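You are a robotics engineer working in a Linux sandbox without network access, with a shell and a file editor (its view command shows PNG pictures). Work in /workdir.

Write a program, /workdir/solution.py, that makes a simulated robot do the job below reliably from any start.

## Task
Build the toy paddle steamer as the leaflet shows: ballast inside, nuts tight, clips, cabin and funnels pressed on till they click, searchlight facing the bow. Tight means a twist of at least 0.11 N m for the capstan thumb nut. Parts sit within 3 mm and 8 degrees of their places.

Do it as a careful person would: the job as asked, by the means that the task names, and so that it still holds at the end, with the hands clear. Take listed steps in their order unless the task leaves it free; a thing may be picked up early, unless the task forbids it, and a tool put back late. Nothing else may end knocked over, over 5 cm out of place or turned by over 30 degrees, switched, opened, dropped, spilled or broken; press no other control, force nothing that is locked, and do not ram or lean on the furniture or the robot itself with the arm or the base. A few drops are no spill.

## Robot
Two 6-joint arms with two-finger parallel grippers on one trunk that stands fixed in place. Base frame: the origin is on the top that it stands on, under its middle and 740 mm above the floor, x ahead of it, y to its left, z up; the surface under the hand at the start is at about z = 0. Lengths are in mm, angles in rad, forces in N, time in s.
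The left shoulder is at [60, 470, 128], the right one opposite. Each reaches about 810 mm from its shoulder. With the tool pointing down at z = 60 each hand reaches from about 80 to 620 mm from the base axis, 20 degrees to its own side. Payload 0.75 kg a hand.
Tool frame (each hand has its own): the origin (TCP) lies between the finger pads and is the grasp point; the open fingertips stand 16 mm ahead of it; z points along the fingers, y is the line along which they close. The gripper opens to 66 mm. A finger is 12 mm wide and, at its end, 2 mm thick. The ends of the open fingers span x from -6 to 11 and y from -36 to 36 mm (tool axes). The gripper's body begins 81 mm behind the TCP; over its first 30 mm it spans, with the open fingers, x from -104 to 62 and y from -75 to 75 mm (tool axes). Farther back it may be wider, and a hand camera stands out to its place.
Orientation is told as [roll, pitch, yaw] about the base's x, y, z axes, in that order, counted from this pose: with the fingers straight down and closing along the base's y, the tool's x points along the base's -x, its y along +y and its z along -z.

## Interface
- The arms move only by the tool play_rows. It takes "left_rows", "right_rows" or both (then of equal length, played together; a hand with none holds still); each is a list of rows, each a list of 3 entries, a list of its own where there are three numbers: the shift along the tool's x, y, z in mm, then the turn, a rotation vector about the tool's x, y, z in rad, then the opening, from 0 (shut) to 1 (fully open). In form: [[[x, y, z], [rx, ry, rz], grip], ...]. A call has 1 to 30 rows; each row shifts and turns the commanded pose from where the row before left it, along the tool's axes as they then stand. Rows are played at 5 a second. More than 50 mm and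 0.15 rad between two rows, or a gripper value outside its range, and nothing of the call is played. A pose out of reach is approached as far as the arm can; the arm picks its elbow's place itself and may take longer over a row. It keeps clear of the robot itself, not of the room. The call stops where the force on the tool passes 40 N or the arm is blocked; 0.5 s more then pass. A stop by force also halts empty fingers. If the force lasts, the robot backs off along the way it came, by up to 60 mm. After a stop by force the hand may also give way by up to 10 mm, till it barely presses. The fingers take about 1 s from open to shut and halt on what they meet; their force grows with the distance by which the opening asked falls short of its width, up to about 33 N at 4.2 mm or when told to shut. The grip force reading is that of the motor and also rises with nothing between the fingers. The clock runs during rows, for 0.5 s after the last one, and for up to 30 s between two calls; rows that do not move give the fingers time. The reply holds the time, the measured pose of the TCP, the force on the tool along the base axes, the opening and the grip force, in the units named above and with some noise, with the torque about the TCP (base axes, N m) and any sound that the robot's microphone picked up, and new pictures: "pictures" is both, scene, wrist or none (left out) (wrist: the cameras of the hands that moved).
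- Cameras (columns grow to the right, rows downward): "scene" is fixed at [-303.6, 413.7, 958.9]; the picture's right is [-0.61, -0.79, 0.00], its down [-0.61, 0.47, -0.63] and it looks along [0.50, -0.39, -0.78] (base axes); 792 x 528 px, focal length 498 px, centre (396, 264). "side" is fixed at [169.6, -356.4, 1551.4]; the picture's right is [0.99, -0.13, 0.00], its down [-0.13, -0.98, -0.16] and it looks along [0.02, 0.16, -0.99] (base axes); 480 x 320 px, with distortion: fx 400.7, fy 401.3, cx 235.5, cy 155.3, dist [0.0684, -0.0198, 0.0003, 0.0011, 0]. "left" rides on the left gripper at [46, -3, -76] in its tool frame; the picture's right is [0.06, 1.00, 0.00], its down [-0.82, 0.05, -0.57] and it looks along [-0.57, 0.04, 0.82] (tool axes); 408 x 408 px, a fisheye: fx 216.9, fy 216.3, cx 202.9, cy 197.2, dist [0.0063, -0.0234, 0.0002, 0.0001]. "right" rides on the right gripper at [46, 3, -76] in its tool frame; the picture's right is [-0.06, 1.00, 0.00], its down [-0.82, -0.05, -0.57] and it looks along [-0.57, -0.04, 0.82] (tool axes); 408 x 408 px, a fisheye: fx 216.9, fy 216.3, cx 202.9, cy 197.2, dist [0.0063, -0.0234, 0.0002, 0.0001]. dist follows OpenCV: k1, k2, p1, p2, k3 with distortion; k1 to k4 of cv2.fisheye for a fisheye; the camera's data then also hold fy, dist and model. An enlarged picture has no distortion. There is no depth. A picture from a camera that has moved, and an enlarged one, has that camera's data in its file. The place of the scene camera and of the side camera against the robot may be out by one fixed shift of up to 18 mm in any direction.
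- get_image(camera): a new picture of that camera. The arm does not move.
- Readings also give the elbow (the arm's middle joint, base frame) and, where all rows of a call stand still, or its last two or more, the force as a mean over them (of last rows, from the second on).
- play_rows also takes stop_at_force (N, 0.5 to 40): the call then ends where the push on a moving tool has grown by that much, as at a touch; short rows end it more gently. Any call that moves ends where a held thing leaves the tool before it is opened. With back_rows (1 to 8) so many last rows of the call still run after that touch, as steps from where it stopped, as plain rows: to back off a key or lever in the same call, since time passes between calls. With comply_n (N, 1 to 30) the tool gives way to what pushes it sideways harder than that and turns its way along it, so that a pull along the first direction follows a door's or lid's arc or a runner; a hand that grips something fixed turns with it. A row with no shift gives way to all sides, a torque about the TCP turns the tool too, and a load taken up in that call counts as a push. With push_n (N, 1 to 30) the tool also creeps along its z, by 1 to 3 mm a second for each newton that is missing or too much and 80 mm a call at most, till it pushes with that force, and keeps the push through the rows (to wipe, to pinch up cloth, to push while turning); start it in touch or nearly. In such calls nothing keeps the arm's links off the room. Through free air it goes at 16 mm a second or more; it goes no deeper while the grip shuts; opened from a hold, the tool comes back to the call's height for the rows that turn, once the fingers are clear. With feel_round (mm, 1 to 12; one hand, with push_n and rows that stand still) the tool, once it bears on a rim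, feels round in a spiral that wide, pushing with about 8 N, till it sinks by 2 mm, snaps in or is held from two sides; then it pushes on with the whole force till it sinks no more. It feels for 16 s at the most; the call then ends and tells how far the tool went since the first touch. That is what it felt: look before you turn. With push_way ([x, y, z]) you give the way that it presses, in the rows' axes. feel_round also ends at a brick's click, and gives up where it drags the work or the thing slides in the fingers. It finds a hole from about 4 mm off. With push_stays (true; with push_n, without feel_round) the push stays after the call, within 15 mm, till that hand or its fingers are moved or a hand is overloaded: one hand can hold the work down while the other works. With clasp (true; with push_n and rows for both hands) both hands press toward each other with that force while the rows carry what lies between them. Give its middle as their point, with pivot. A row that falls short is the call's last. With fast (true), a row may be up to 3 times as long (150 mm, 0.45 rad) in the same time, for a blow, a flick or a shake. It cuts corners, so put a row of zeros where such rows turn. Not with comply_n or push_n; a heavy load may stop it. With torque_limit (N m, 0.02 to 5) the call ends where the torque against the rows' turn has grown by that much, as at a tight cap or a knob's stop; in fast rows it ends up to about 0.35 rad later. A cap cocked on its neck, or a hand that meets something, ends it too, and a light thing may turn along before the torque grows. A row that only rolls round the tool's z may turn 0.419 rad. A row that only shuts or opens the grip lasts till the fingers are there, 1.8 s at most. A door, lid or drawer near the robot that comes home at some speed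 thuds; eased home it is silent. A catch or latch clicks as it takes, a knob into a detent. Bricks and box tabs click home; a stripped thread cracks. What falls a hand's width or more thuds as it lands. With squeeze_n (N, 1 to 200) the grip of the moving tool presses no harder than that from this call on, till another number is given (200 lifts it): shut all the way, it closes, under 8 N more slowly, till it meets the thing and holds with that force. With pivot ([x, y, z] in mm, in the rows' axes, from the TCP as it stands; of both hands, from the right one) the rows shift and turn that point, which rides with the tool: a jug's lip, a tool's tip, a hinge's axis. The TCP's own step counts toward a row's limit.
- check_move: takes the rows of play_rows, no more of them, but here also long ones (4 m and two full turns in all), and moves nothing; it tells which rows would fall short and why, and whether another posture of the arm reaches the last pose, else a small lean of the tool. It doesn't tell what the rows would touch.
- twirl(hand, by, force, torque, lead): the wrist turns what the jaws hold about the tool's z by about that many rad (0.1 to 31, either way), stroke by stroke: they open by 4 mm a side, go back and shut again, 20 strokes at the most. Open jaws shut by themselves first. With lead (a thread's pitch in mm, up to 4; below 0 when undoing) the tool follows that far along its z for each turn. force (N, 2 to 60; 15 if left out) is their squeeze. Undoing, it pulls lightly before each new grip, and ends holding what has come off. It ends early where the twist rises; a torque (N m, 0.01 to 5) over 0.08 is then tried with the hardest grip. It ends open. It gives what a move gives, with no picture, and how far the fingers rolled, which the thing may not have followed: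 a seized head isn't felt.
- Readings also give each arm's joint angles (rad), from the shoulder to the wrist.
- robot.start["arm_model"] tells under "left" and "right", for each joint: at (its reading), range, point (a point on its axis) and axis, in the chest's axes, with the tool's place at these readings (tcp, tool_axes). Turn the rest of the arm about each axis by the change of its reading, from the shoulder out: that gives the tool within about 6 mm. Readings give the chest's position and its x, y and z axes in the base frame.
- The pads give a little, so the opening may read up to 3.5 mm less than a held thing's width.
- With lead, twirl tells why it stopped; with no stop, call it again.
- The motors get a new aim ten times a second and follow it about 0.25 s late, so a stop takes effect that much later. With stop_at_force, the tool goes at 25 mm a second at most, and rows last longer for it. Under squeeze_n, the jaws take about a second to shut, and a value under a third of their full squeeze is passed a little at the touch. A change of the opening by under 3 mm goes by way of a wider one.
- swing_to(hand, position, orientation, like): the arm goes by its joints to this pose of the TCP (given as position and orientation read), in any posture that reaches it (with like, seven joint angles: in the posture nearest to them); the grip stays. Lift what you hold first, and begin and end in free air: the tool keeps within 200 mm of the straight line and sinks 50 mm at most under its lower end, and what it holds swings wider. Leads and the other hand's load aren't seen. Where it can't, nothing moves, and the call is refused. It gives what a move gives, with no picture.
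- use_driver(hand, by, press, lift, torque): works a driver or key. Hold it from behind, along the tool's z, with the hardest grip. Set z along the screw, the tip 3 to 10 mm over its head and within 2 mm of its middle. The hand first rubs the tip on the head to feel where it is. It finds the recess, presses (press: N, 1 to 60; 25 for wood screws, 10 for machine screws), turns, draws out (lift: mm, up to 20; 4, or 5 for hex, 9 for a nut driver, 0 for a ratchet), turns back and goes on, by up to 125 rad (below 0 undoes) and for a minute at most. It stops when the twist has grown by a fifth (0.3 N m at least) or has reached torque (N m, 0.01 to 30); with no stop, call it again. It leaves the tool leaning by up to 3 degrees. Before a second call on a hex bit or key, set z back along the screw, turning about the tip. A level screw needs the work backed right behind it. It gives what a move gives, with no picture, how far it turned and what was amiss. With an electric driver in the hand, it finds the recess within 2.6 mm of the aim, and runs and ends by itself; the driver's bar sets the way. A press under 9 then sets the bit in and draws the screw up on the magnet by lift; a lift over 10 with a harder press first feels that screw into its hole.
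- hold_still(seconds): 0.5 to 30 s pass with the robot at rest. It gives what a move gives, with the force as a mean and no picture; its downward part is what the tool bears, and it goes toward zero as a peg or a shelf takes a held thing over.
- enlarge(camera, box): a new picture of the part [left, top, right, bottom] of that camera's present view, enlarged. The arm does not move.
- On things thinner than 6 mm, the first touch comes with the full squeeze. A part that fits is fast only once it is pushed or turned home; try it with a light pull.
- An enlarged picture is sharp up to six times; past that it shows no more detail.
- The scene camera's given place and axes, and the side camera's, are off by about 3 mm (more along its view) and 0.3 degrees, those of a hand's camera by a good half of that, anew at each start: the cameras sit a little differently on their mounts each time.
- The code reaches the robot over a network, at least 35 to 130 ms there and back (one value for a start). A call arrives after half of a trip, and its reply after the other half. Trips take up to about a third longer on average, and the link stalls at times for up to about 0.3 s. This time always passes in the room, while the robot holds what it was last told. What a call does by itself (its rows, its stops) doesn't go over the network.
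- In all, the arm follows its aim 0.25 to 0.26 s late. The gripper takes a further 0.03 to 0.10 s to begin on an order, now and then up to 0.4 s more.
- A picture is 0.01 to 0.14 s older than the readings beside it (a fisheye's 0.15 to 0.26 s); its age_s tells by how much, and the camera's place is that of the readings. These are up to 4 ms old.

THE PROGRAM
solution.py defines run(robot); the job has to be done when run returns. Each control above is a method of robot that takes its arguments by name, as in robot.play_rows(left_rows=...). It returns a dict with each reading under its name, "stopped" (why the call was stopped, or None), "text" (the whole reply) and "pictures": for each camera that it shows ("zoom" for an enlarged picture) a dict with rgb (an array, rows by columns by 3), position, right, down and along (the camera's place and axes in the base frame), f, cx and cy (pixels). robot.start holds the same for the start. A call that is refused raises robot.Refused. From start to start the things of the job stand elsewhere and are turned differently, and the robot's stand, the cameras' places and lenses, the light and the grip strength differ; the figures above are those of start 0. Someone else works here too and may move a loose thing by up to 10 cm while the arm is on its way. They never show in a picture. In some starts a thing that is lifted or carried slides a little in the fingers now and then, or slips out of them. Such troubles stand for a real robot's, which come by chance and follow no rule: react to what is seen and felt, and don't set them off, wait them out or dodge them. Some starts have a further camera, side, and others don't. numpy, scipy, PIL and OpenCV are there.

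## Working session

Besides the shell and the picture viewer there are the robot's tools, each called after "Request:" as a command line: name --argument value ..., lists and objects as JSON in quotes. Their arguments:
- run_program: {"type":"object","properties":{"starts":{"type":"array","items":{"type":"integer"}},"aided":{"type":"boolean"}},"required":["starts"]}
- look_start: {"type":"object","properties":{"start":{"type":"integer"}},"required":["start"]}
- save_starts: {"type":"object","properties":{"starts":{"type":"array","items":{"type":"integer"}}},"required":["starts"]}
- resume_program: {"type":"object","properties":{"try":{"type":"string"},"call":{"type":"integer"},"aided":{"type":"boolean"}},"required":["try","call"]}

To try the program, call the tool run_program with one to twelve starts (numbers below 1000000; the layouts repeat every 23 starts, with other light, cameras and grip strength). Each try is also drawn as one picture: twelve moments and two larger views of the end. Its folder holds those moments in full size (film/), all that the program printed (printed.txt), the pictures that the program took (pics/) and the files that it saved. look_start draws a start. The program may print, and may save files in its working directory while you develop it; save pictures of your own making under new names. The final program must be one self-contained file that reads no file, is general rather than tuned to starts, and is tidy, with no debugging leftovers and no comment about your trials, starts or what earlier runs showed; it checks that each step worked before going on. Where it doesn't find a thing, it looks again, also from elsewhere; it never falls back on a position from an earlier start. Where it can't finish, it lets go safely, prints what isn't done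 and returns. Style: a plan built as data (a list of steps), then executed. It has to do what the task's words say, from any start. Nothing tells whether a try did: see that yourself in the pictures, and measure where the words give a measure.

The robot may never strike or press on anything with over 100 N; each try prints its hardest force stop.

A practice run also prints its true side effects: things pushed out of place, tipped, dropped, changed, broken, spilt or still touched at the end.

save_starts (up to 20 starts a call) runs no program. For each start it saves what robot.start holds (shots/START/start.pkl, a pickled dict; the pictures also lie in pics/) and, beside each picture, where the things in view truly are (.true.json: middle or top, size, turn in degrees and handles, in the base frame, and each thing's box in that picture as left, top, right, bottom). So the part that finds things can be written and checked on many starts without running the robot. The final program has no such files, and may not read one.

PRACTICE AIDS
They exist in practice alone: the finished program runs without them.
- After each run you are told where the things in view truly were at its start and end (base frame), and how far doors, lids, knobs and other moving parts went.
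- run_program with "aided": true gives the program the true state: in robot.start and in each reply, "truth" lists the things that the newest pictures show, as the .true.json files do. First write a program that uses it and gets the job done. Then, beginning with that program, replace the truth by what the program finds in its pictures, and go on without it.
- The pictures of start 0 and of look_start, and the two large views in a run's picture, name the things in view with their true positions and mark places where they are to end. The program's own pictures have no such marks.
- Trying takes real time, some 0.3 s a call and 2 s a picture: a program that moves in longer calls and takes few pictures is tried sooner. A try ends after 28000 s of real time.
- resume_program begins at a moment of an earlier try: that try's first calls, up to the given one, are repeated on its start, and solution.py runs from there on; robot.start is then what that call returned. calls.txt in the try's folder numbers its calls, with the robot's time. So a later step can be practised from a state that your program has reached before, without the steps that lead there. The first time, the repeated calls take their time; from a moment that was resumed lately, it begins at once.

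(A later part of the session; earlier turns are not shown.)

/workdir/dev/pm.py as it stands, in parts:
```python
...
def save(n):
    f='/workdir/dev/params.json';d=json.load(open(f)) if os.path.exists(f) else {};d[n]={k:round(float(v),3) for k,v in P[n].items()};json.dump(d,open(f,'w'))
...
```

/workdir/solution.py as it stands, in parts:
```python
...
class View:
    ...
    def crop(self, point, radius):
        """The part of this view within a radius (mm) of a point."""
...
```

View /workdir/pics/m.png

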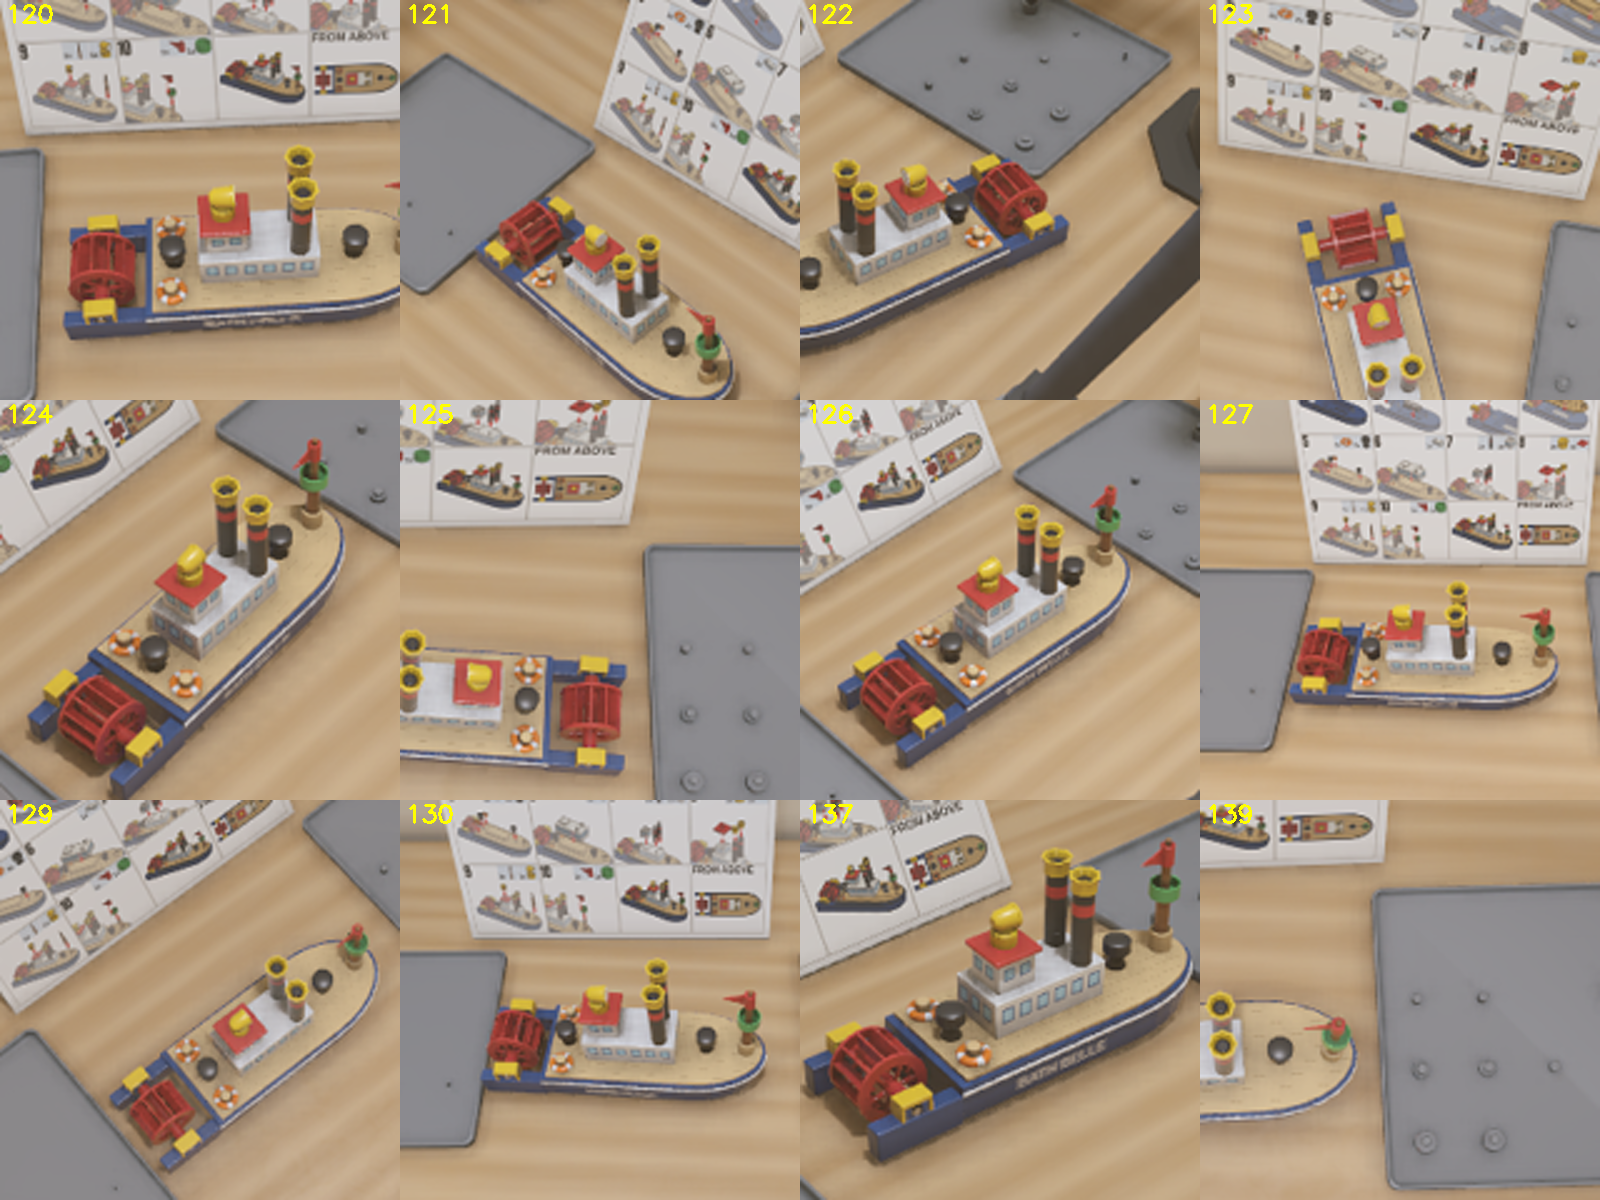

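Request:
run_program --starts '[131,132,133,134,135,136,138,140,141,142,151]'

```text
start 131: the program ran to its end; ended at 1855 s after 1179 calls; force stops 0; side effects: none; picture: runs/054_start131/film.png
truly, at the start (base frame, mm): toy boat hull middle [285.0, 56.0, 29.0], turned -90.0 degrees; ballast weight middle [302.0, 412.0, 12.0], turned 94.0 degrees; paddle wheel middle [100.0, 214.0, 29.0], turned 129.0 degrees; boat deck middle [390.0, 413.0, 15.0], turned -90.0 degrees; life ring middle [200.0, -167.0, 15.0], turned -90.0 degrees; life ring middle [200.0, -231.0, 15.0], turned -90.0 degrees; wheelhouse middle [423.0, 88.0, 14.0], turned 11.0 degrees; wheelhouse roof middle [467.0, -459.0, 11.0], turned -179.0 degrees; searchlight middle [234.0, -378.0, 20.0], turned -27.0 degrees; funnel crown middle [372.0, -323.0, 11.0], turned 172.0 degrees; funnel crown middle [373.0, -75.0, 7.0], turned 120.0 degrees; mast middle [340.0, -359.0, 56.0], turned -90.0 degrees; lookout basket middle [307.0, -370.0, 11.0], turned 85.0 degrees; pennant middle [315.0, -327.0, 13.0], turned 170.0 degrees; bearing clip middle [192.0, 227.0, 8.0], turned -131.0 degrees; bearing clip middle [270.0, 500.0, 12.0], turned 91.0 degrees
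truly, at the end (base frame, mm): toy boat hull middle [272.0, 42.0, 29.0], turned -86.0 degrees; ballast weight middle [272.0, 27.0, 16.0], turned 94.0 degrees; paddle wheel middle [262.0, 176.0, 36.0], turned 94.0 degrees; boat deck middle [275.0, 2.0, 51.0], turned -86.0 degrees; life ring middle [302.0, 114.0, 48.0], turned 48.0 degrees; life ring middle [232.0, 108.0, 48.0], turned 121.0 degrees; wheelhouse middle [271.0, 59.0, 92.0], turned 4.0 degrees; wheelhouse roof middle [271.0, 59.0, 111.0], turned 94.0 degrees; searchlight middle [271.0, 59.0, 127.0], turned -86.0 degrees; funnel crown middle [259.0, -6.0, 151.0], turned -33.0 degrees; funnel crown middle [293.0, -3.0, 151.0], turned 57.0 degrees; mast middle [283.0, -104.0, 96.0], turned -59.0 degrees; lookout basket middle [283.0, -105.0, 101.0], turned 67.0 degrees; pennant middle [283.0, -92.0, 134.0], turned -86.0 degrees; bearing clip middle [215.0, 173.0, 40.0], turned -83.0 degrees; bearing clip middle [308.0, 180.0, 40.0], turned 96.0 degrees

start 132: the program ran to its end; ended at 1639 s after 1060 calls; force stops 0; side effects: none; picture: runs/054_start132/film.png
truly, at the start (base frame, mm): toy boat hull middle [277.0, 36.0, 29.0], turned -94.0 degrees; ballast weight middle [112.0, 140.0, 8.0], turned -51.0 degrees; paddle wheel middle [257.0, 453.0, 33.0], turned -85.0 degrees; boat deck middle [416.0, 391.0, 15.0], turned -85.0 degrees; life ring middle [250.0, -217.0, 15.0], turned -90.0 degrees; life ring middle [250.0, -281.0, 15.0], turned -90.0 degrees; wheelhouse middle [372.0, -349.0, 18.0], turned 21.0 degrees; wheelhouse roof middle [491.0, -511.0, 11.0], turned 118.0 degrees; searchlight middle [170.0, -160.0, 16.0], turned 156.0 degrees; funnel crown middle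 [303.0, -278.0, 14.0], turned 101.0 degrees; funnel crown middle [542.0, -206.0, 7.0], turned -117.0 degrees; mast middle [390.0, -409.0, 56.0], turned -90.0 degrees; lookout basket middle [454.0, -418.0, 11.0], turned -165.0 degrees; pennant middle [241.0, -350.0, 13.0], turned -31.0 degrees; bearing clip middle [540.0, 383.0, 8.0], turned 109.0 degrees; bearing clip middle [218.0, 335.0, 12.0], turned -85.0 degrees
truly, at the end (base frame, mm): toy boat hull middle [279.0, 39.0, 29.0], turned -95.0 degrees; ballast weight middle [278.0, 24.0, 16.0], turned -95.0 degrees; paddle wheel middle [291.0, 173.0, 36.0], turned -95.0 degrees; boat deck middle [275.0, -1.0, 51.0], turned -95.0 degrees; life ring middle [249.0, 111.0, 48.0], turned -91.0 degrees; life ring middle [319.0, 105.0, 48.0], turned 126.0 degrees; wheelhouse middle [280.0, 56.0, 92.0], turned 86.0 degrees; wheelhouse roof middle [281.0, 55.0, 111.0], turned -94.0 degrees; searchlight middle [281.0, 56.0, 127.0], turned -92.0 degrees; funnel crown middle [292.0, -9.0, 151.0], turned 77.0 degrees; funnel crown middle [258.0, -6.0, 151.0], turned -177.0 degrees; mast middle [267.0, -107.0, 96.0], turned -24.0 degrees; lookout basket middle [267.0, -107.0, 101.0], turned -50.0 degrees; pennant middle [267.0, -95.0, 134.0], turned -94.0 degrees; bearing clip middle [244.0, 177.0, 40.0], turned 85.0 degrees; bearing clip middle [338.0, 169.0, 40.0], turned -94.0 degrees

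start 133: the program ran to its end; ended at 1708 s after 1097 calls; force stops 0; side effects: none; picture: runs/054_start133/film.png
truly, at the start (base frame, mm): toy boat hull middle [350.0, 21.0, 29.0], turned -87.0 degrees; ballast weight middle [342.0, 421.0, 12.0], turned -79.0 degrees; paddle wheel middle [102.0, 271.0, 29.0], turned -165.0 degrees; boat deck middle [440.0, 363.0, 15.0], turned -90.0 degrees; life ring middle [250.0, -217.0, 15.0], turned -90.0 degrees; life ring middle [250.0, -281.0, 15.0], turned -90.0 degrees; wheelhouse middle [486.0, -128.0, 14.0], turned -68.0 degrees; wheelhouse roof middle [558.0, -302.0, 11.0], turned -37.0 degrees; searchlight middle [585.0, -411.0, 16.0], turned 102.0 degrees; funnel crown middle [450.0, -70.0, 7.0], turned 107.0 degrees; funnel crown middle [190.0, -13.0, 7.0], turned 66.0 degrees; mast middle [390.0, -409.0, 56.0], turned -90.0 degrees; lookout basket middle [93.0, -212.0, 7.0], turned 46.0 degrees; pennant middle [160.0, -313.0, 9.0], turned 22.0 degrees; bearing clip middle [464.0, 173.0, 8.0], turned -31.0 degrees; bearing clip middle [445.0, 95.0, 8.0], turned -74.0 degrees
truly, at the end (base frame, mm): toy boat hull middle [349.0, 20.0, 29.0], turned -88.0 degrees; ballast weight middle [349.0, 5.0, 16.0], turned -88.0 degrees; paddle wheel middle [345.0, 155.0, 36.0], turned -88.0 degrees; boat deck middle [350.0, -20.0, 51.0], turned -88.0 degrees; life ring middle [381.0, 90.0, 48.0], turned 91.0 degrees; life ring middle [311.0, 87.0, 48.0], turned 138.0 degrees; wheelhouse middle [348.0, 38.0, 92.0], turned -88.0 degrees; wheelhouse roof middle [349.0, 38.0, 111.0], turned 92.0 degrees; searchlight middle [349.0, 38.0, 127.0], turned -87.0 degrees; funnel crown middle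 [333.0, -27.0, 151.0], turned -21.0 degrees; funnel crown middle [368.0, -26.0, 151.0], turned 38.0 degrees; mast middle [354.0, -127.0, 96.0], turned -59.0 degrees; lookout basket middle [355.0, -127.0, 101.0], turned -1.0 degrees; pennant middle [354.0, -115.0, 134.0], turned -89.0 degrees; bearing clip middle [391.0, 156.0, 40.0], turned 92.0 degrees; bearing clip middle [297.0, 153.0, 40.0], turned -85.0 degrees

start 134: the program ran to its end; ended at 1611 s after 1046 calls; force stops 0; side effects: none; picture: runs/054_start134/film.png
truly, at the start (base frame, mm): toy boat hull middle [328.0, -81.0, 29.0], turned -81.0 degrees; ballast weight middle [122.0, 28.0, 8.0], turned 29.0 degrees; paddle wheel middle [245.0, 184.0, 33.0], turned -2.0 degrees; boat deck middle [440.0, 263.0, 15.0], turned -90.0 degrees; life ring middle [250.0, -317.0, 15.0], turned -90.0 degrees; life ring middle [250.0, -381.0, 15.0], turned -90.0 degrees; wheelhouse middle [606.0, -411.0, 14.0], turned 76.0 degrees; wheelhouse roof middle [392.0, -648.0, 11.0], turned -146.0 degrees; searchlight middle [117.0, -610.0, 16.0], turned 98.0 degrees; funnel crown middle [488.0, -3.0, 7.0], turned 75.0 degrees; funnel crown middle [303.0, -434.0, 11.0], turned -153.0 degrees; mast middle [390.0, -509.0, 56.0], turned -90.0 degrees; lookout basket middle [479.0, -573.0, 7.0], turned 19.0 degrees; pennant middle [632.0, -346.0, 9.0], turned 125.0 degrees; bearing clip middle [228.0, 280.0, 12.0], turned 83.0 degrees; bearing clip middle [155.0, 207.0, 8.0], turned 19.0 degrees
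truly, at the end (base frame, mm): toy boat hull middle [318.0, -73.0, 29.0], turned -79.0 degrees; ballast weight middle [321.0, -89.0, 16.0], turned 101.0 degrees; paddle wheel middle [292.0, 59.0, 36.0], turned -79.0 degrees; boat deck middle [326.0, -112.0, 51.0], turned -78.0 degrees; life ring middle [339.0, 1.0, 48.0], turned -124.0 degrees; life ring middle [270.0, -13.0, 48.0], turned -49.0 degrees; wheelhouse middle [315.0, -56.0, 92.0], turned -78.0 degrees; wheelhouse roof middle [315.0, -55.0, 111.0], turned -168.0 degrees; searchlight middle [315.0, -56.0, 127.0], turned -80.0 degrees; funnel crown middle [310.0, -123.0, 151.0], turned 79.0 degrees; funnel crown middle [344.0, -115.0, 151.0], turned -102.0 degrees; mast middle [348.0, -217.0, 96.0], turned -42.0 degrees; lookout basket middle [347.0, -217.0, 101.0], turned 108.0 degrees; pennant middle [345.0, -205.0, 134.0], turned -79.0 degrees; bearing clip middle [245.0, 50.0, 40.0], turned 104.0 degrees; bearing clip middle [337.0, 68.0, 40.0], turned 103.0 degrees

start 135: the program ran to its end; ended at 1641 s after 1074 calls; force stops 0; side effects: none; picture: runs/054_start135/film.png
truly, at the start (base frame, mm): toy boat hull middle [275.0, 75.0, 29.0], turned -90.0 degrees; ballast weight middle [-9.0, 285.0, 8.0], turned -81.0 degrees; paddle wheel middle [139.0, 153.0, 29.0], turned 155.0 degrees; boat deck middle [386.0, 430.0, 15.0], turned -90.0 degrees; life ring middle [200.0, -167.0, 15.0], turned -90.0 degrees; life ring middle [200.0, -231.0, 15.0], turned -90.0 degrees; wheelhouse middle [506.0, -214.0, 14.0], turned -157.0 degrees; wheelhouse roof middle [244.0, -337.0, 15.0], turned 97.0 degrees; searchlight middle [173.0, -370.0, 20.0], turned -46.0 degrees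; funnel crown middle [437.0, 37.0, 7.0], turned 120.0 degrees; funnel crown middle [373.0, 17.0, 7.0], turned -104.0 degrees; mast middle [340.0, -359.0, 56.0], turned -90.0 degrees; lookout basket middle [102.0, -187.0, 7.0], turned 115.0 degrees; pennant middle [216.0, -431.0, 9.0], turned -175.0 degrees; bearing clip middle [94.0, 244.0, 8.0], turned -16.0 degrees; bearing clip middle [47.0, 296.0, 8.0], turned -36.0 degrees
truly, at the end (base frame, mm): toy boat hull middle [279.0, 82.0, 29.0], turned -91.0 degrees; ballast weight middle [278.0, 67.0, 16.0], turned -92.0 degrees; paddle wheel middle [282.0, 217.0, 36.0], turned 88.0 degrees; boat deck middle [278.0, 43.0, 51.0], turned -91.0 degrees; life ring middle [315.0, 151.0, 48.0], turned 63.0 degrees; life ring middle [245.0, 153.0, 48.0], turned 104.0 degrees; wheelhouse middle [279.0, 100.0, 92.0], turned -91.0 degrees; wheelhouse roof middle [279.0, 100.0, 111.0], turned -91.0 degrees; searchlight middle [279.0, 100.0, 127.0], turned -91.0 degrees; funnel crown middle [295.0, 35.0, 151.0], turned 140.0 degrees; funnel crown middle [261.0, 37.0, 151.0], turned -128.0 degrees; mast middle [276.0, -64.0, 96.0], turned -43.0 degrees; lookout basket middle [275.0, -64.0, 101.0], turned 48.0 degrees; pennant middle [276.0, -52.0, 134.0], turned -92.0 degrees; bearing clip middle [329.0, 216.0, 40.0], turned 91.0 degrees; bearing clip middle [235.0, 218.0, 40.0], turned -91.0 degrees

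start 136: the program ran to its end; ended at 2014 s after 1298 calls; force stops 0; side effects: none; picture: runs/054_start136/film.png
truly, at the start (base frame, mm): toy boat hull middle [284.0, 22.0, 29.0], turned 179.0 degrees; ballast weight middle [294.0, 181.0, 12.0], turned 111.0 degrees; paddle wheel middle [237.0, 338.0, 33.0], turned -90.0 degrees; boat deck middle [390.0, 263.0, 15.0], turned -90.0 degrees; life ring middle [200.0, -317.0, 15.0], turned -90.0 degrees; life ring middle [200.0, -381.0, 15.0], turned -90.0 degrees; wheelhouse middle [328.0, -598.0, 14.0], turned 76.0 degrees; wheelhouse roof middle [554.0, -357.0, 11.0], turned -132.0 degrees; searchlight middle [247.0, -485.0, 20.0], turned 39.0 degrees; funnel crown middle [489.0, -325.0, 7.0], turned -71.0 degrees; funnel crown middle [369.0, -449.0, 11.0], turned 118.0 degrees; mast middle [340.0, -509.0, 56.0], turned -90.0 degrees; lookout basket middle [77.0, -308.0, 7.0], turned -152.0 degrees; pennant middle [282.0, -201.0, 9.0], turned -68.0 degrees; bearing clip middle [228.0, 254.0, 12.0], turned 65.0 degrees; bearing clip middle [269.0, -89.0, 8.0], turned -28.0 degrees
truly, at the end (base frame, mm): toy boat hull middle [281.0, 31.0, 29.0], turned 178.0 degrees; ballast weight middle [266.0, 32.0, 16.0], turned 178.0 degrees; paddle wheel middle [415.0, 27.0, 36.0], turned 178.0 degrees; boat deck middle [241.0, 32.0, 51.0], turned 178.0 degrees; life ring middle [351.0, 64.0, 48.0], turned 34.0 degrees; life ring middle [349.0, -6.0, 48.0], turned -100.0 degrees; wheelhouse middle [298.0, 31.0, 92.0], turned -91.0 degrees; wheelhouse roof middle [299.0, 31.0, 111.0], turned 89.0 degrees; searchlight middle [299.0, 31.0, 127.0], turned 178.0 degrees; funnel crown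 middle [234.0, 49.0, 151.0], turned -84.0 degrees; funnel crown middle [233.0, 14.0, 151.0], turned 96.0 degrees; mast middle [134.0, 35.0, 96.0], turned -2.0 degrees; lookout basket middle [134.0, 34.0, 101.0], turned -169.0 degrees; pennant middle [146.0, 35.0, 134.0], turned 180.0 degrees; bearing clip middle [417.0, 74.0, 40.0], turned 179.0 degrees; bearing clip middle [414.0, -20.0, 40.0], turned -1.0 degrees

start 138: the program ran to its end; ended at 1728 s after 1149 calls; force stops 0; side effects: none; picture: runs/054_start138/film.png
truly, at the start (base frame, mm): toy boat hull middle [275.0, -75.0, 29.0], turned -90.0 degrees; ballast weight middle [410.0, 42.0, 8.0], turned 124.0 degrees; paddle wheel middle [270.0, 329.0, 33.0], turned 33.0 degrees; boat deck middle [390.0, 263.0, 15.0], turned -90.0 degrees; life ring middle [200.0, -317.0, 15.0], turned -90.0 degrees; life ring middle [200.0, -381.0, 15.0], turned -90.0 degrees; wheelhouse middle [400.0, -594.0, 14.0], turned -145.0 degrees; wheelhouse roof middle [249.0, -512.0, 15.0], turned 83.0 degrees; searchlight middle [131.0, -44.0, 16.0], turned 170.0 degrees; funnel crown middle [522.0, -451.0, 7.0], turned -162.0 degrees; funnel crown middle [383.0, -176.0, 7.0], turned -23.0 degrees; mast middle [340.0, -509.0, 56.0], turned -90.0 degrees; lookout basket middle [540.0, -507.0, 7.0], turned 8.0 degrees; pennant middle [279.0, -422.0, 13.0], turned 176.0 degrees; bearing clip middle [297.0, 175.0, 12.0], turned 65.0 degrees; bearing clip middle [72.0, 133.0, 8.0], turned -103.0 degrees
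truly, at the end (base frame, mm): toy boat hull middle [271.0, -79.0, 29.0], turned -91.0 degrees; ballast weight middle [272.0, -94.0, 16.0], turned 89.0 degrees; paddle wheel middle [273.0, 55.0, 36.0], turned -91.0 degrees; boat deck middle [271.0, -119.0, 51.0], turned -91.0 degrees; life ring middle [307.0, -10.0, 48.0], turned -49.0 degrees; life ring middle [237.0, -10.0, 48.0], turned -31.0 degrees; wheelhouse middle [272.0, -61.0, 92.0], turned 1.0 degrees; wheelhouse roof middle [272.0, -61.0, 111.0], turned -179.0 degrees; searchlight middle [272.0, -60.0, 127.0], turned -89.0 degrees; funnel crown middle [254.0, -125.0, 151.0], turned -174.0 degrees; funnel crown middle [288.0, -126.0, 151.0], turned 37.0 degrees; mast middle [269.0, -226.0, 96.0], turned -29.0 degrees; lookout basket middle [270.0, -226.0, 101.0], turned 110.0 degrees; pennant middle [270.0, -213.0, 134.0], turned -90.0 degrees; bearing clip middle [321.0, 55.0, 40.0], turned 91.0 degrees; bearing clip middle [227.0, 57.0, 40.0], turned -89.0 degrees

start 140: the program ran to its end; ended at 1815 s after 1153 calls; force stops 0; side effects: none; picture: runs/054_start140/film.png
truly, at the start (base frame, mm): toy boat hull middle [342.0, 37.0, 29.0], turned -85.0 degrees; ballast weight middle [119.0, 199.0, 8.0], turned -45.0 degrees; paddle wheel middle [324.0, 327.0, 33.0], turned -155.0 degrees; boat deck middle [440.0, 363.0, 15.0], turned -90.0 degrees; life ring middle [250.0, -217.0, 15.0], turned -90.0 degrees; life ring middle [250.0, -281.0, 15.0], turned -90.0 degrees; wheelhouse middle [484.0, -113.0, 14.0], turned 69.0 degrees; wheelhouse roof middle [596.0, -255.0, 11.0], turned -35.0 degrees; searchlight middle [394.0, -324.0, 20.0], turned 40.0 degrees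; funnel crown middle [471.0, -382.0, 11.0], turned 25.0 degrees; funnel crown middle [191.0, -60.0, 7.0], turned 31.0 degrees; mast middle [390.0, -409.0, 56.0], turned -90.0 degrees; lookout basket middle [614.0, -328.0, 7.0], turned 137.0 degrees; pennant middle [359.0, -497.0, 9.0], turned -169.0 degrees; bearing clip middle [71.0, 302.0, 8.0], turned 153.0 degrees; bearing clip middle [288.0, 501.0, 10.0], turned -97.0 degrees
truly, at the end (base frame, mm): toy boat hull middle [347.0, 32.0, 29.0], turned -85.0 degrees; ballast weight middle [348.0, 17.0, 16.0], turned -85.0 degrees; paddle wheel middle [336.0, 167.0, 36.0], turned 95.0 degrees; boat deck middle [350.0, -6.0, 51.0], turned -85.0 degrees; life ring middle [376.0, 105.0, 48.0], turned 96.0 degrees; life ring middle [307.0, 100.0, 48.0], turned 120.0 degrees; wheelhouse middle [345.0, 50.0, 92.0], turned 95.0 degrees; wheelhouse roof middle [345.0, 50.0, 111.0], turned 5.0 degrees; searchlight middle [345.0, 49.0, 127.0], turned -85.0 degrees; funnel crown middle [334.0, -15.0, 151.0], turned -63.0 degrees; funnel crown middle [368.0, -12.0, 151.0], turned 42.0 degrees; mast middle [359.0, -112.0, 96.0], turned -55.0 degrees; lookout basket middle [359.0, -113.0, 101.0], turned 170.0 degrees; pennant middle [358.0, -100.0, 134.0], turned -85.0 degrees; bearing clip middle [383.0, 171.0, 40.0], turned -84.0 degrees; bearing clip middle [289.0, 163.0, 40.0], turned -86.0 degrees

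start 141: the program ran to its end; ended at 1711 s after 1063 calls; force stops 0; side effects: none; picture: runs/054_start141/film.png
truly, at the start (base frame, mm): toy boat hull middle [340.0, 12.0, 29.0], turned -90.0 degrees; ballast weight middle [461.0, 160.0, 8.0], turned 114.0 degrees; paddle wheel middle [303.0, 464.0, 33.0], turned -28.0 degrees; boat deck middle [424.0, 384.0, 15.0], turned -87.0 degrees; life ring middle [250.0, -217.0, 15.0], turned -90.0 degrees; life ring middle [250.0, -281.0, 15.0], turned -90.0 degrees; wheelhouse middle [434.0, -392.0, 18.0], turned 75.0 degrees; wheelhouse roof middle [659.0, -301.0, 11.0], turned -70.0 degrees; searchlight middle [76.0, -301.0, 16.0], turned -171.0 degrees; funnel crown middle [172.0, 28.0, 7.0], turned -159.0 degrees; funnel crown middle [186.0, -331.0, 7.0], turned 48.0 degrees; mast middle [390.0, -409.0, 56.0], turned -90.0 degrees; lookout basket middle [134.0, -247.0, 7.0], turned -45.0 degrees; pennant middle [493.0, -414.0, 13.0], turned 115.0 degrees; bearing clip middle [328.0, 219.0, 8.0], turned 179.0 degrees; bearing clip middle [217.0, 418.0, 12.0], turned -141.0 degrees
truly, at the end (base frame, mm): toy boat hull middle [328.0, 16.0, 29.0], turned -92.0 degrees; ballast weight middle [327.0, 2.0, 16.0], turned 88.0 degrees; paddle wheel middle [333.0, 152.0, 36.0], turned -92.0 degrees; boat deck middle [327.0, -23.0, 51.0], turned -92.0 degrees; life ring middle [366.0, 85.0, 48.0], turned 94.0 degrees; life ring middle [295.0, 88.0, 48.0], turned 130.0 degrees; wheelhouse middle [329.0, 35.0, 92.0], turned -2.0 degrees; wheelhouse roof middle [330.0, 35.0, 111.0], turned -92.0 degrees; searchlight middle [330.0, 35.0, 127.0], turned -91.0 degrees; funnel crown middle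 [343.0, -30.0, 151.0], turned -145.0 degrees; funnel crown middle [310.0, -29.0, 151.0], turned -175.0 degrees; mast middle [323.0, -129.0, 96.0], turned -32.0 degrees; lookout basket middle [323.0, -129.0, 101.0], turned -140.0 degrees; pennant middle [323.0, -117.0, 134.0], turned -91.0 degrees; bearing clip middle [380.0, 150.0, 40.0], turned -90.0 degrees; bearing clip middle [287.0, 153.0, 40.0], turned 88.0 degrees

start 142: the program ran to its end; ended at 1748 s after 1167 calls; force stops 0; side effects: none; picture: runs/054_start142/film.png
truly, at the start (base frame, mm): toy boat hull middle [269.0, -32.0, 29.0], turned -89.0 degrees; ballast weight middle [113.0, 257.0, 8.0], turned -174.0 degrees; paddle wheel middle [237.0, 388.0, 33.0], turned -90.0 degrees; boat deck middle [390.0, 313.0, 15.0], turned -90.0 degrees; life ring middle [200.0, -267.0, 15.0], turned -90.0 degrees; life ring middle [200.0, -331.0, 15.0], turned -90.0 degrees; wheelhouse middle [581.0, -370.0, 14.0], turned 54.0 degrees; wheelhouse roof middle [32.0, -313.0, 11.0], turned -4.0 degrees; searchlight middle [484.0, -415.0, 16.0], turned -70.0 degrees; funnel crown middle [430.0, -405.0, 11.0], turned -65.0 degrees; funnel crown middle [599.0, -305.0, 7.0], turned -24.0 degrees; mast middle [340.0, -459.0, 56.0], turned -90.0 degrees; lookout basket middle [140.0, -174.0, 7.0], turned 146.0 degrees; pennant middle [259.0, -538.0, 9.0], turned 118.0 degrees; bearing clip middle [270.0, 307.0, 12.0], turned -12.0 degrees; bearing clip middle [398.0, -106.0, 8.0], turned -40.0 degrees
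truly, at the end (base frame, mm): toy boat hull middle [274.0, -29.0, 29.0], turned -91.0 degrees; ballast weight middle [274.0, -44.0, 16.0], turned 89.0 degrees; paddle wheel middle [277.0, 106.0, 36.0], turned -91.0 degrees; boat deck middle [273.0, -67.0, 51.0], turned -92.0 degrees; life ring middle [241.0, 42.0, 48.0], turned -62.0 degrees; life ring middle [311.0, 40.0, 48.0], turned -62.0 degrees; wheelhouse middle [275.0, -10.0, 92.0], turned 88.0 degrees; wheelhouse roof middle [275.0, -10.0, 111.0], turned 178.0 degrees; searchlight middle [276.0, -9.0, 127.0], turned -92.0 degrees; funnel crown middle [290.0, -75.0, 151.0], turned -10.0 degrees; funnel crown middle [256.0, -73.0, 151.0], turned -8.0 degrees; mast middle [270.0, -174.0, 96.0], turned -29.0 degrees; lookout basket middle [270.0, -175.0, 101.0], turned 69.0 degrees; pennant middle [271.0, -162.0, 134.0], turned -92.0 degrees; bearing clip middle [324.0, 105.0, 40.0], turned 91.0 degrees; bearing clip middle [230.0, 107.0, 40.0], turned -92.0 degrees

start 151: the program ran to its end; ended at 2234 s after 1364 calls; force stops 0; side effects: none; picture: runs/054_start151/film.png
truly, at the start (base frame, mm): toy boat hull middle [334.0, 94.0, 29.0], turned 1.0 degrees; ballast weight middle [169.0, 265.0, 8.0], turned 64.0 degrees; paddle wheel middle [232.0, 498.0, 33.0], turned -60.0 degrees; boat deck middle [429.0, 431.0, 15.0], turned -88.0 degrees; life ring middle [250.0, -167.0, 15.0], turned -90.0 degrees; life ring middle [250.0, -231.0, 15.0], turned -90.0 degrees; wheelhouse middle [417.0, -283.0, 18.0], turned 163.0 degrees; wheelhouse roof middle [564.0, -293.0, 11.0], turned 165.0 degrees; searchlight middle [539.0, -390.0, 16.0], turned 169.0 degrees; funnel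 crown middle [343.0, -258.0, 11.0], turned 137.0 degrees; funnel crown middle [473.0, -172.0, 11.0], turned 134.0 degrees; mast middle [390.0, -359.0, 56.0], turned -90.0 degrees; lookout basket middle [318.0, -114.0, 7.0], turned 143.0 degrees; pennant middle [105.0, -131.0, 9.0], turned -46.0 degrees; bearing clip middle [294.0, 393.0, 12.0], turned 55.0 degrees; bearing clip middle [611.0, 334.0, 8.0], turned 122.0 degrees
truly, at the end (base frame, mm): toy boat hull middle [325.0, 92.0, 29.0], turned 1.0 degrees; ballast weight middle [340.0, 92.0, 16.0], turned -179.0 degrees; paddle wheel middle [190.0, 89.0, 36.0], turned 1.0 degrees; boat deck middle [364.0, 92.0, 51.0], turned 1.0 degrees; life ring middle [254.0, 125.0, 48.0], turned 112.0 degrees; life ring middle [255.0, 55.0, 48.0], turned -156.0 degrees; wheelhouse middle [307.0, 90.0, 92.0], turned 91.0 degrees; wheelhouse roof middle [307.0, 90.0, 111.0], turned 91.0 degrees; searchlight middle [306.0, 89.0, 127.0], turned 1.0 degrees; funnel crown middle [371.0, 75.0, 151.0], turned 85.0 degrees; funnel crown middle [370.0, 110.0, 151.0], turned -139.0 degrees; mast middle [471.0, 95.0, 96.0], turned -149.0 degrees; lookout basket middle [471.0, 95.0, 101.0], turned 173.0 degrees; pennant middle [459.0, 95.0, 134.0], turned 1.0 degrees; bearing clip middle [191.0, 43.0, 40.0], turned 1.0 degrees; bearing clip middle [190.0, 137.0, 40.0], turned -179.0 degrees
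```

```bash
cd /workdir && cmp solution.py bak/solution_053.py && echo same_as_tested && wc -l solution.py && ls -d runs/054* && ls runs/054_start151 runs/054_start151/film && for d in runs/054*; do echo "== $d: $(wc -c < $d/printed.txt) bytes printed"; done
```

```text
same_as_tested
2581 solution.py
runs/054_start131
runs/054_start132
runs/054_start133
runs/054_start134
runs/054_start135
runs/054_start136
runs/054_start138
runs/054_start140
runs/054_start141
runs/054_start142
runs/054_start151
runs/054_start151:
calls.txt
film
film.png
pics
printed.txt
solution.py

runs/054_start151/film:
00_0s.png
01_49s.png
02_141s.png
03_235s.png
04_365s.png
05_552s.png
06_842s.png
07_1041s.png
08_1284s.png
09_1583s.png
10_1886s.png
11_2234s.png
== runs/054_start131: 0 bytes printed
== runs/054_start132: 0 bytes printed
== runs/054_start133: 0 bytes printed
== runs/054_start134: 0 bytes printed
== runs/054_start135: 0 bytes printed
== runs/054_start136: 0 bytes printed
== runs/054_start138: 0 bytes printed
== runs/054_start140: 0 bytes printed
== runs/054_start141: 0 bytes printed
== runs/054_start142: 0 bytes printed
== runs/054_start151: 0 bytes printed
```

View /workdir/runs/054_start151/film.png

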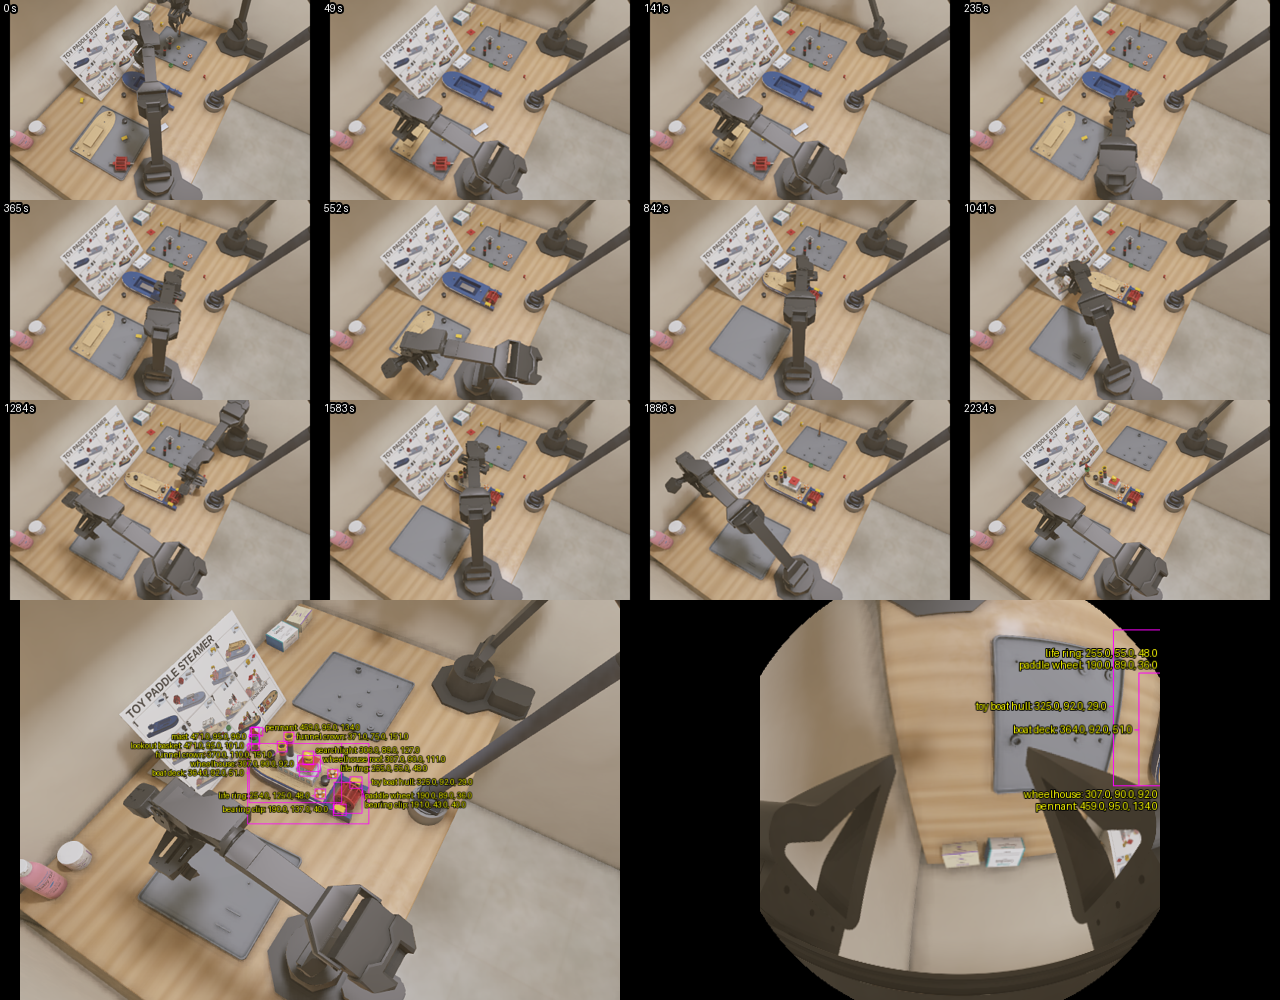

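```bash
cd /workdir && python3 - <<'EOF'
import glob
from PIL import Image, ImageDraw
dirs = sorted(glob.glob('runs/054_start*'))
W, H = 480, 420
sheet = Image.new('RGB', (W*4, H*3))
for i, d in enumerate(dirs):
    f = sorted(glob.glob(d + '/film/*.png'))[-1]
    im = Image.open(f).convert('RGB')
    w, h = im.size
    im = im.crop((int(w*0.2), int(h*0.1), int(w*0.75), int(h*0.82))).resize((W, H), Image.LANCZOS)
    ImageDraw.Draw(im).text((6, 6), d.split('_')[-1], fill=(255, 255, 0))
    sheet.paste(im, ((i % 4)*W, (i//4)*H))
sheet.save('/tmp/ends_054.png')
print(sheet.size)
EOF
for d in runs/054*; do cmp -s $d/solution.py solution.py && echo "$d ran the final file" || echo "$d DIFFERENT"; done
```

```text
(1920, 1260)
runs/054_start131 ran the final file
runs/054_start132 ran the final file
runs/054_start133 ran the final file
runs/054_start134 ran the final file
runs/054_start135 ran the final file
runs/054_start136 ran the final file
runs/054_start138 ran the final file
runs/054_start140 ran the final file
runs/054_start141 ran the final file
runs/054_start142 ran the final file
runs/054_start151 ran the final file
```

View /tmp/ends_054.png

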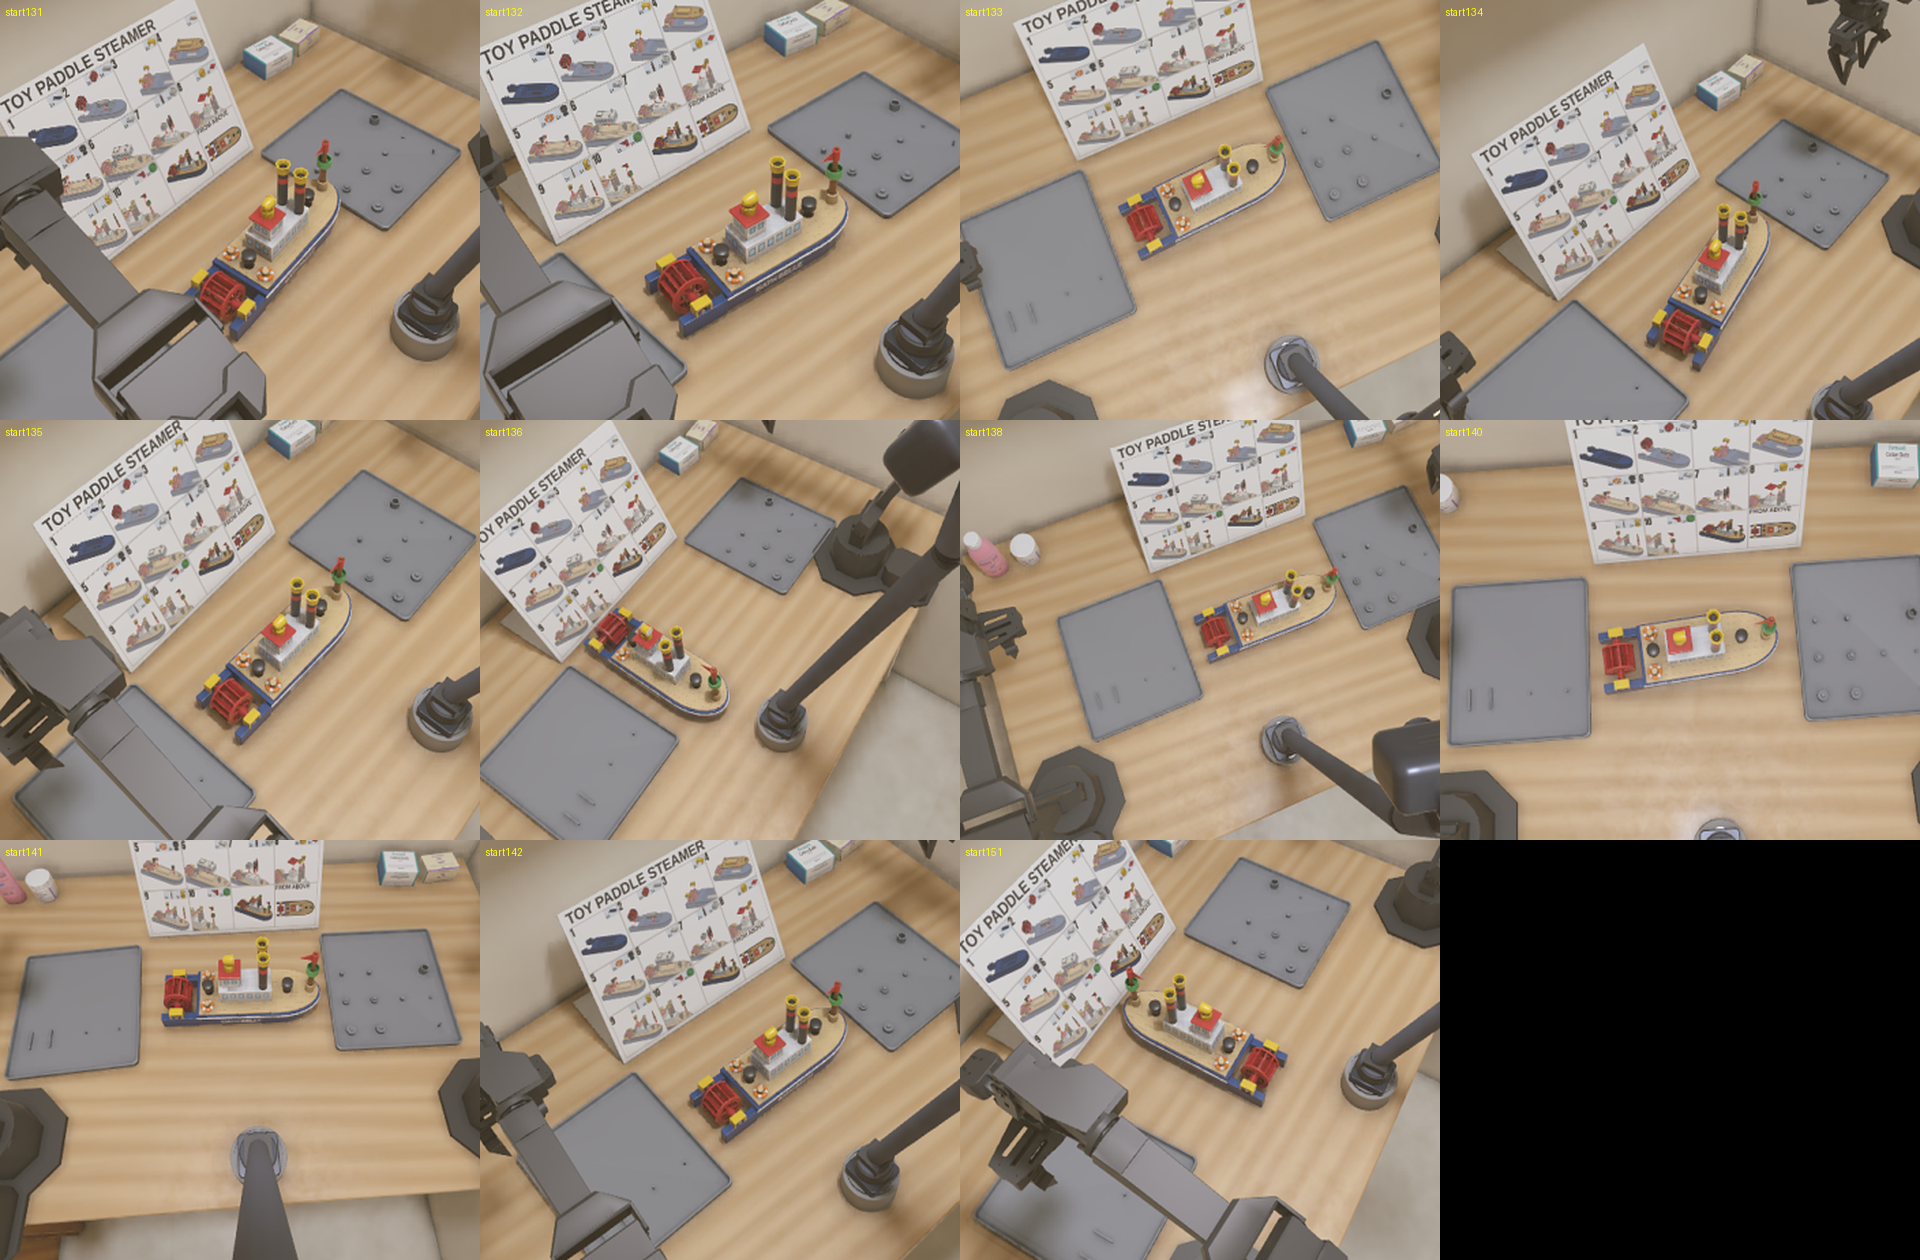

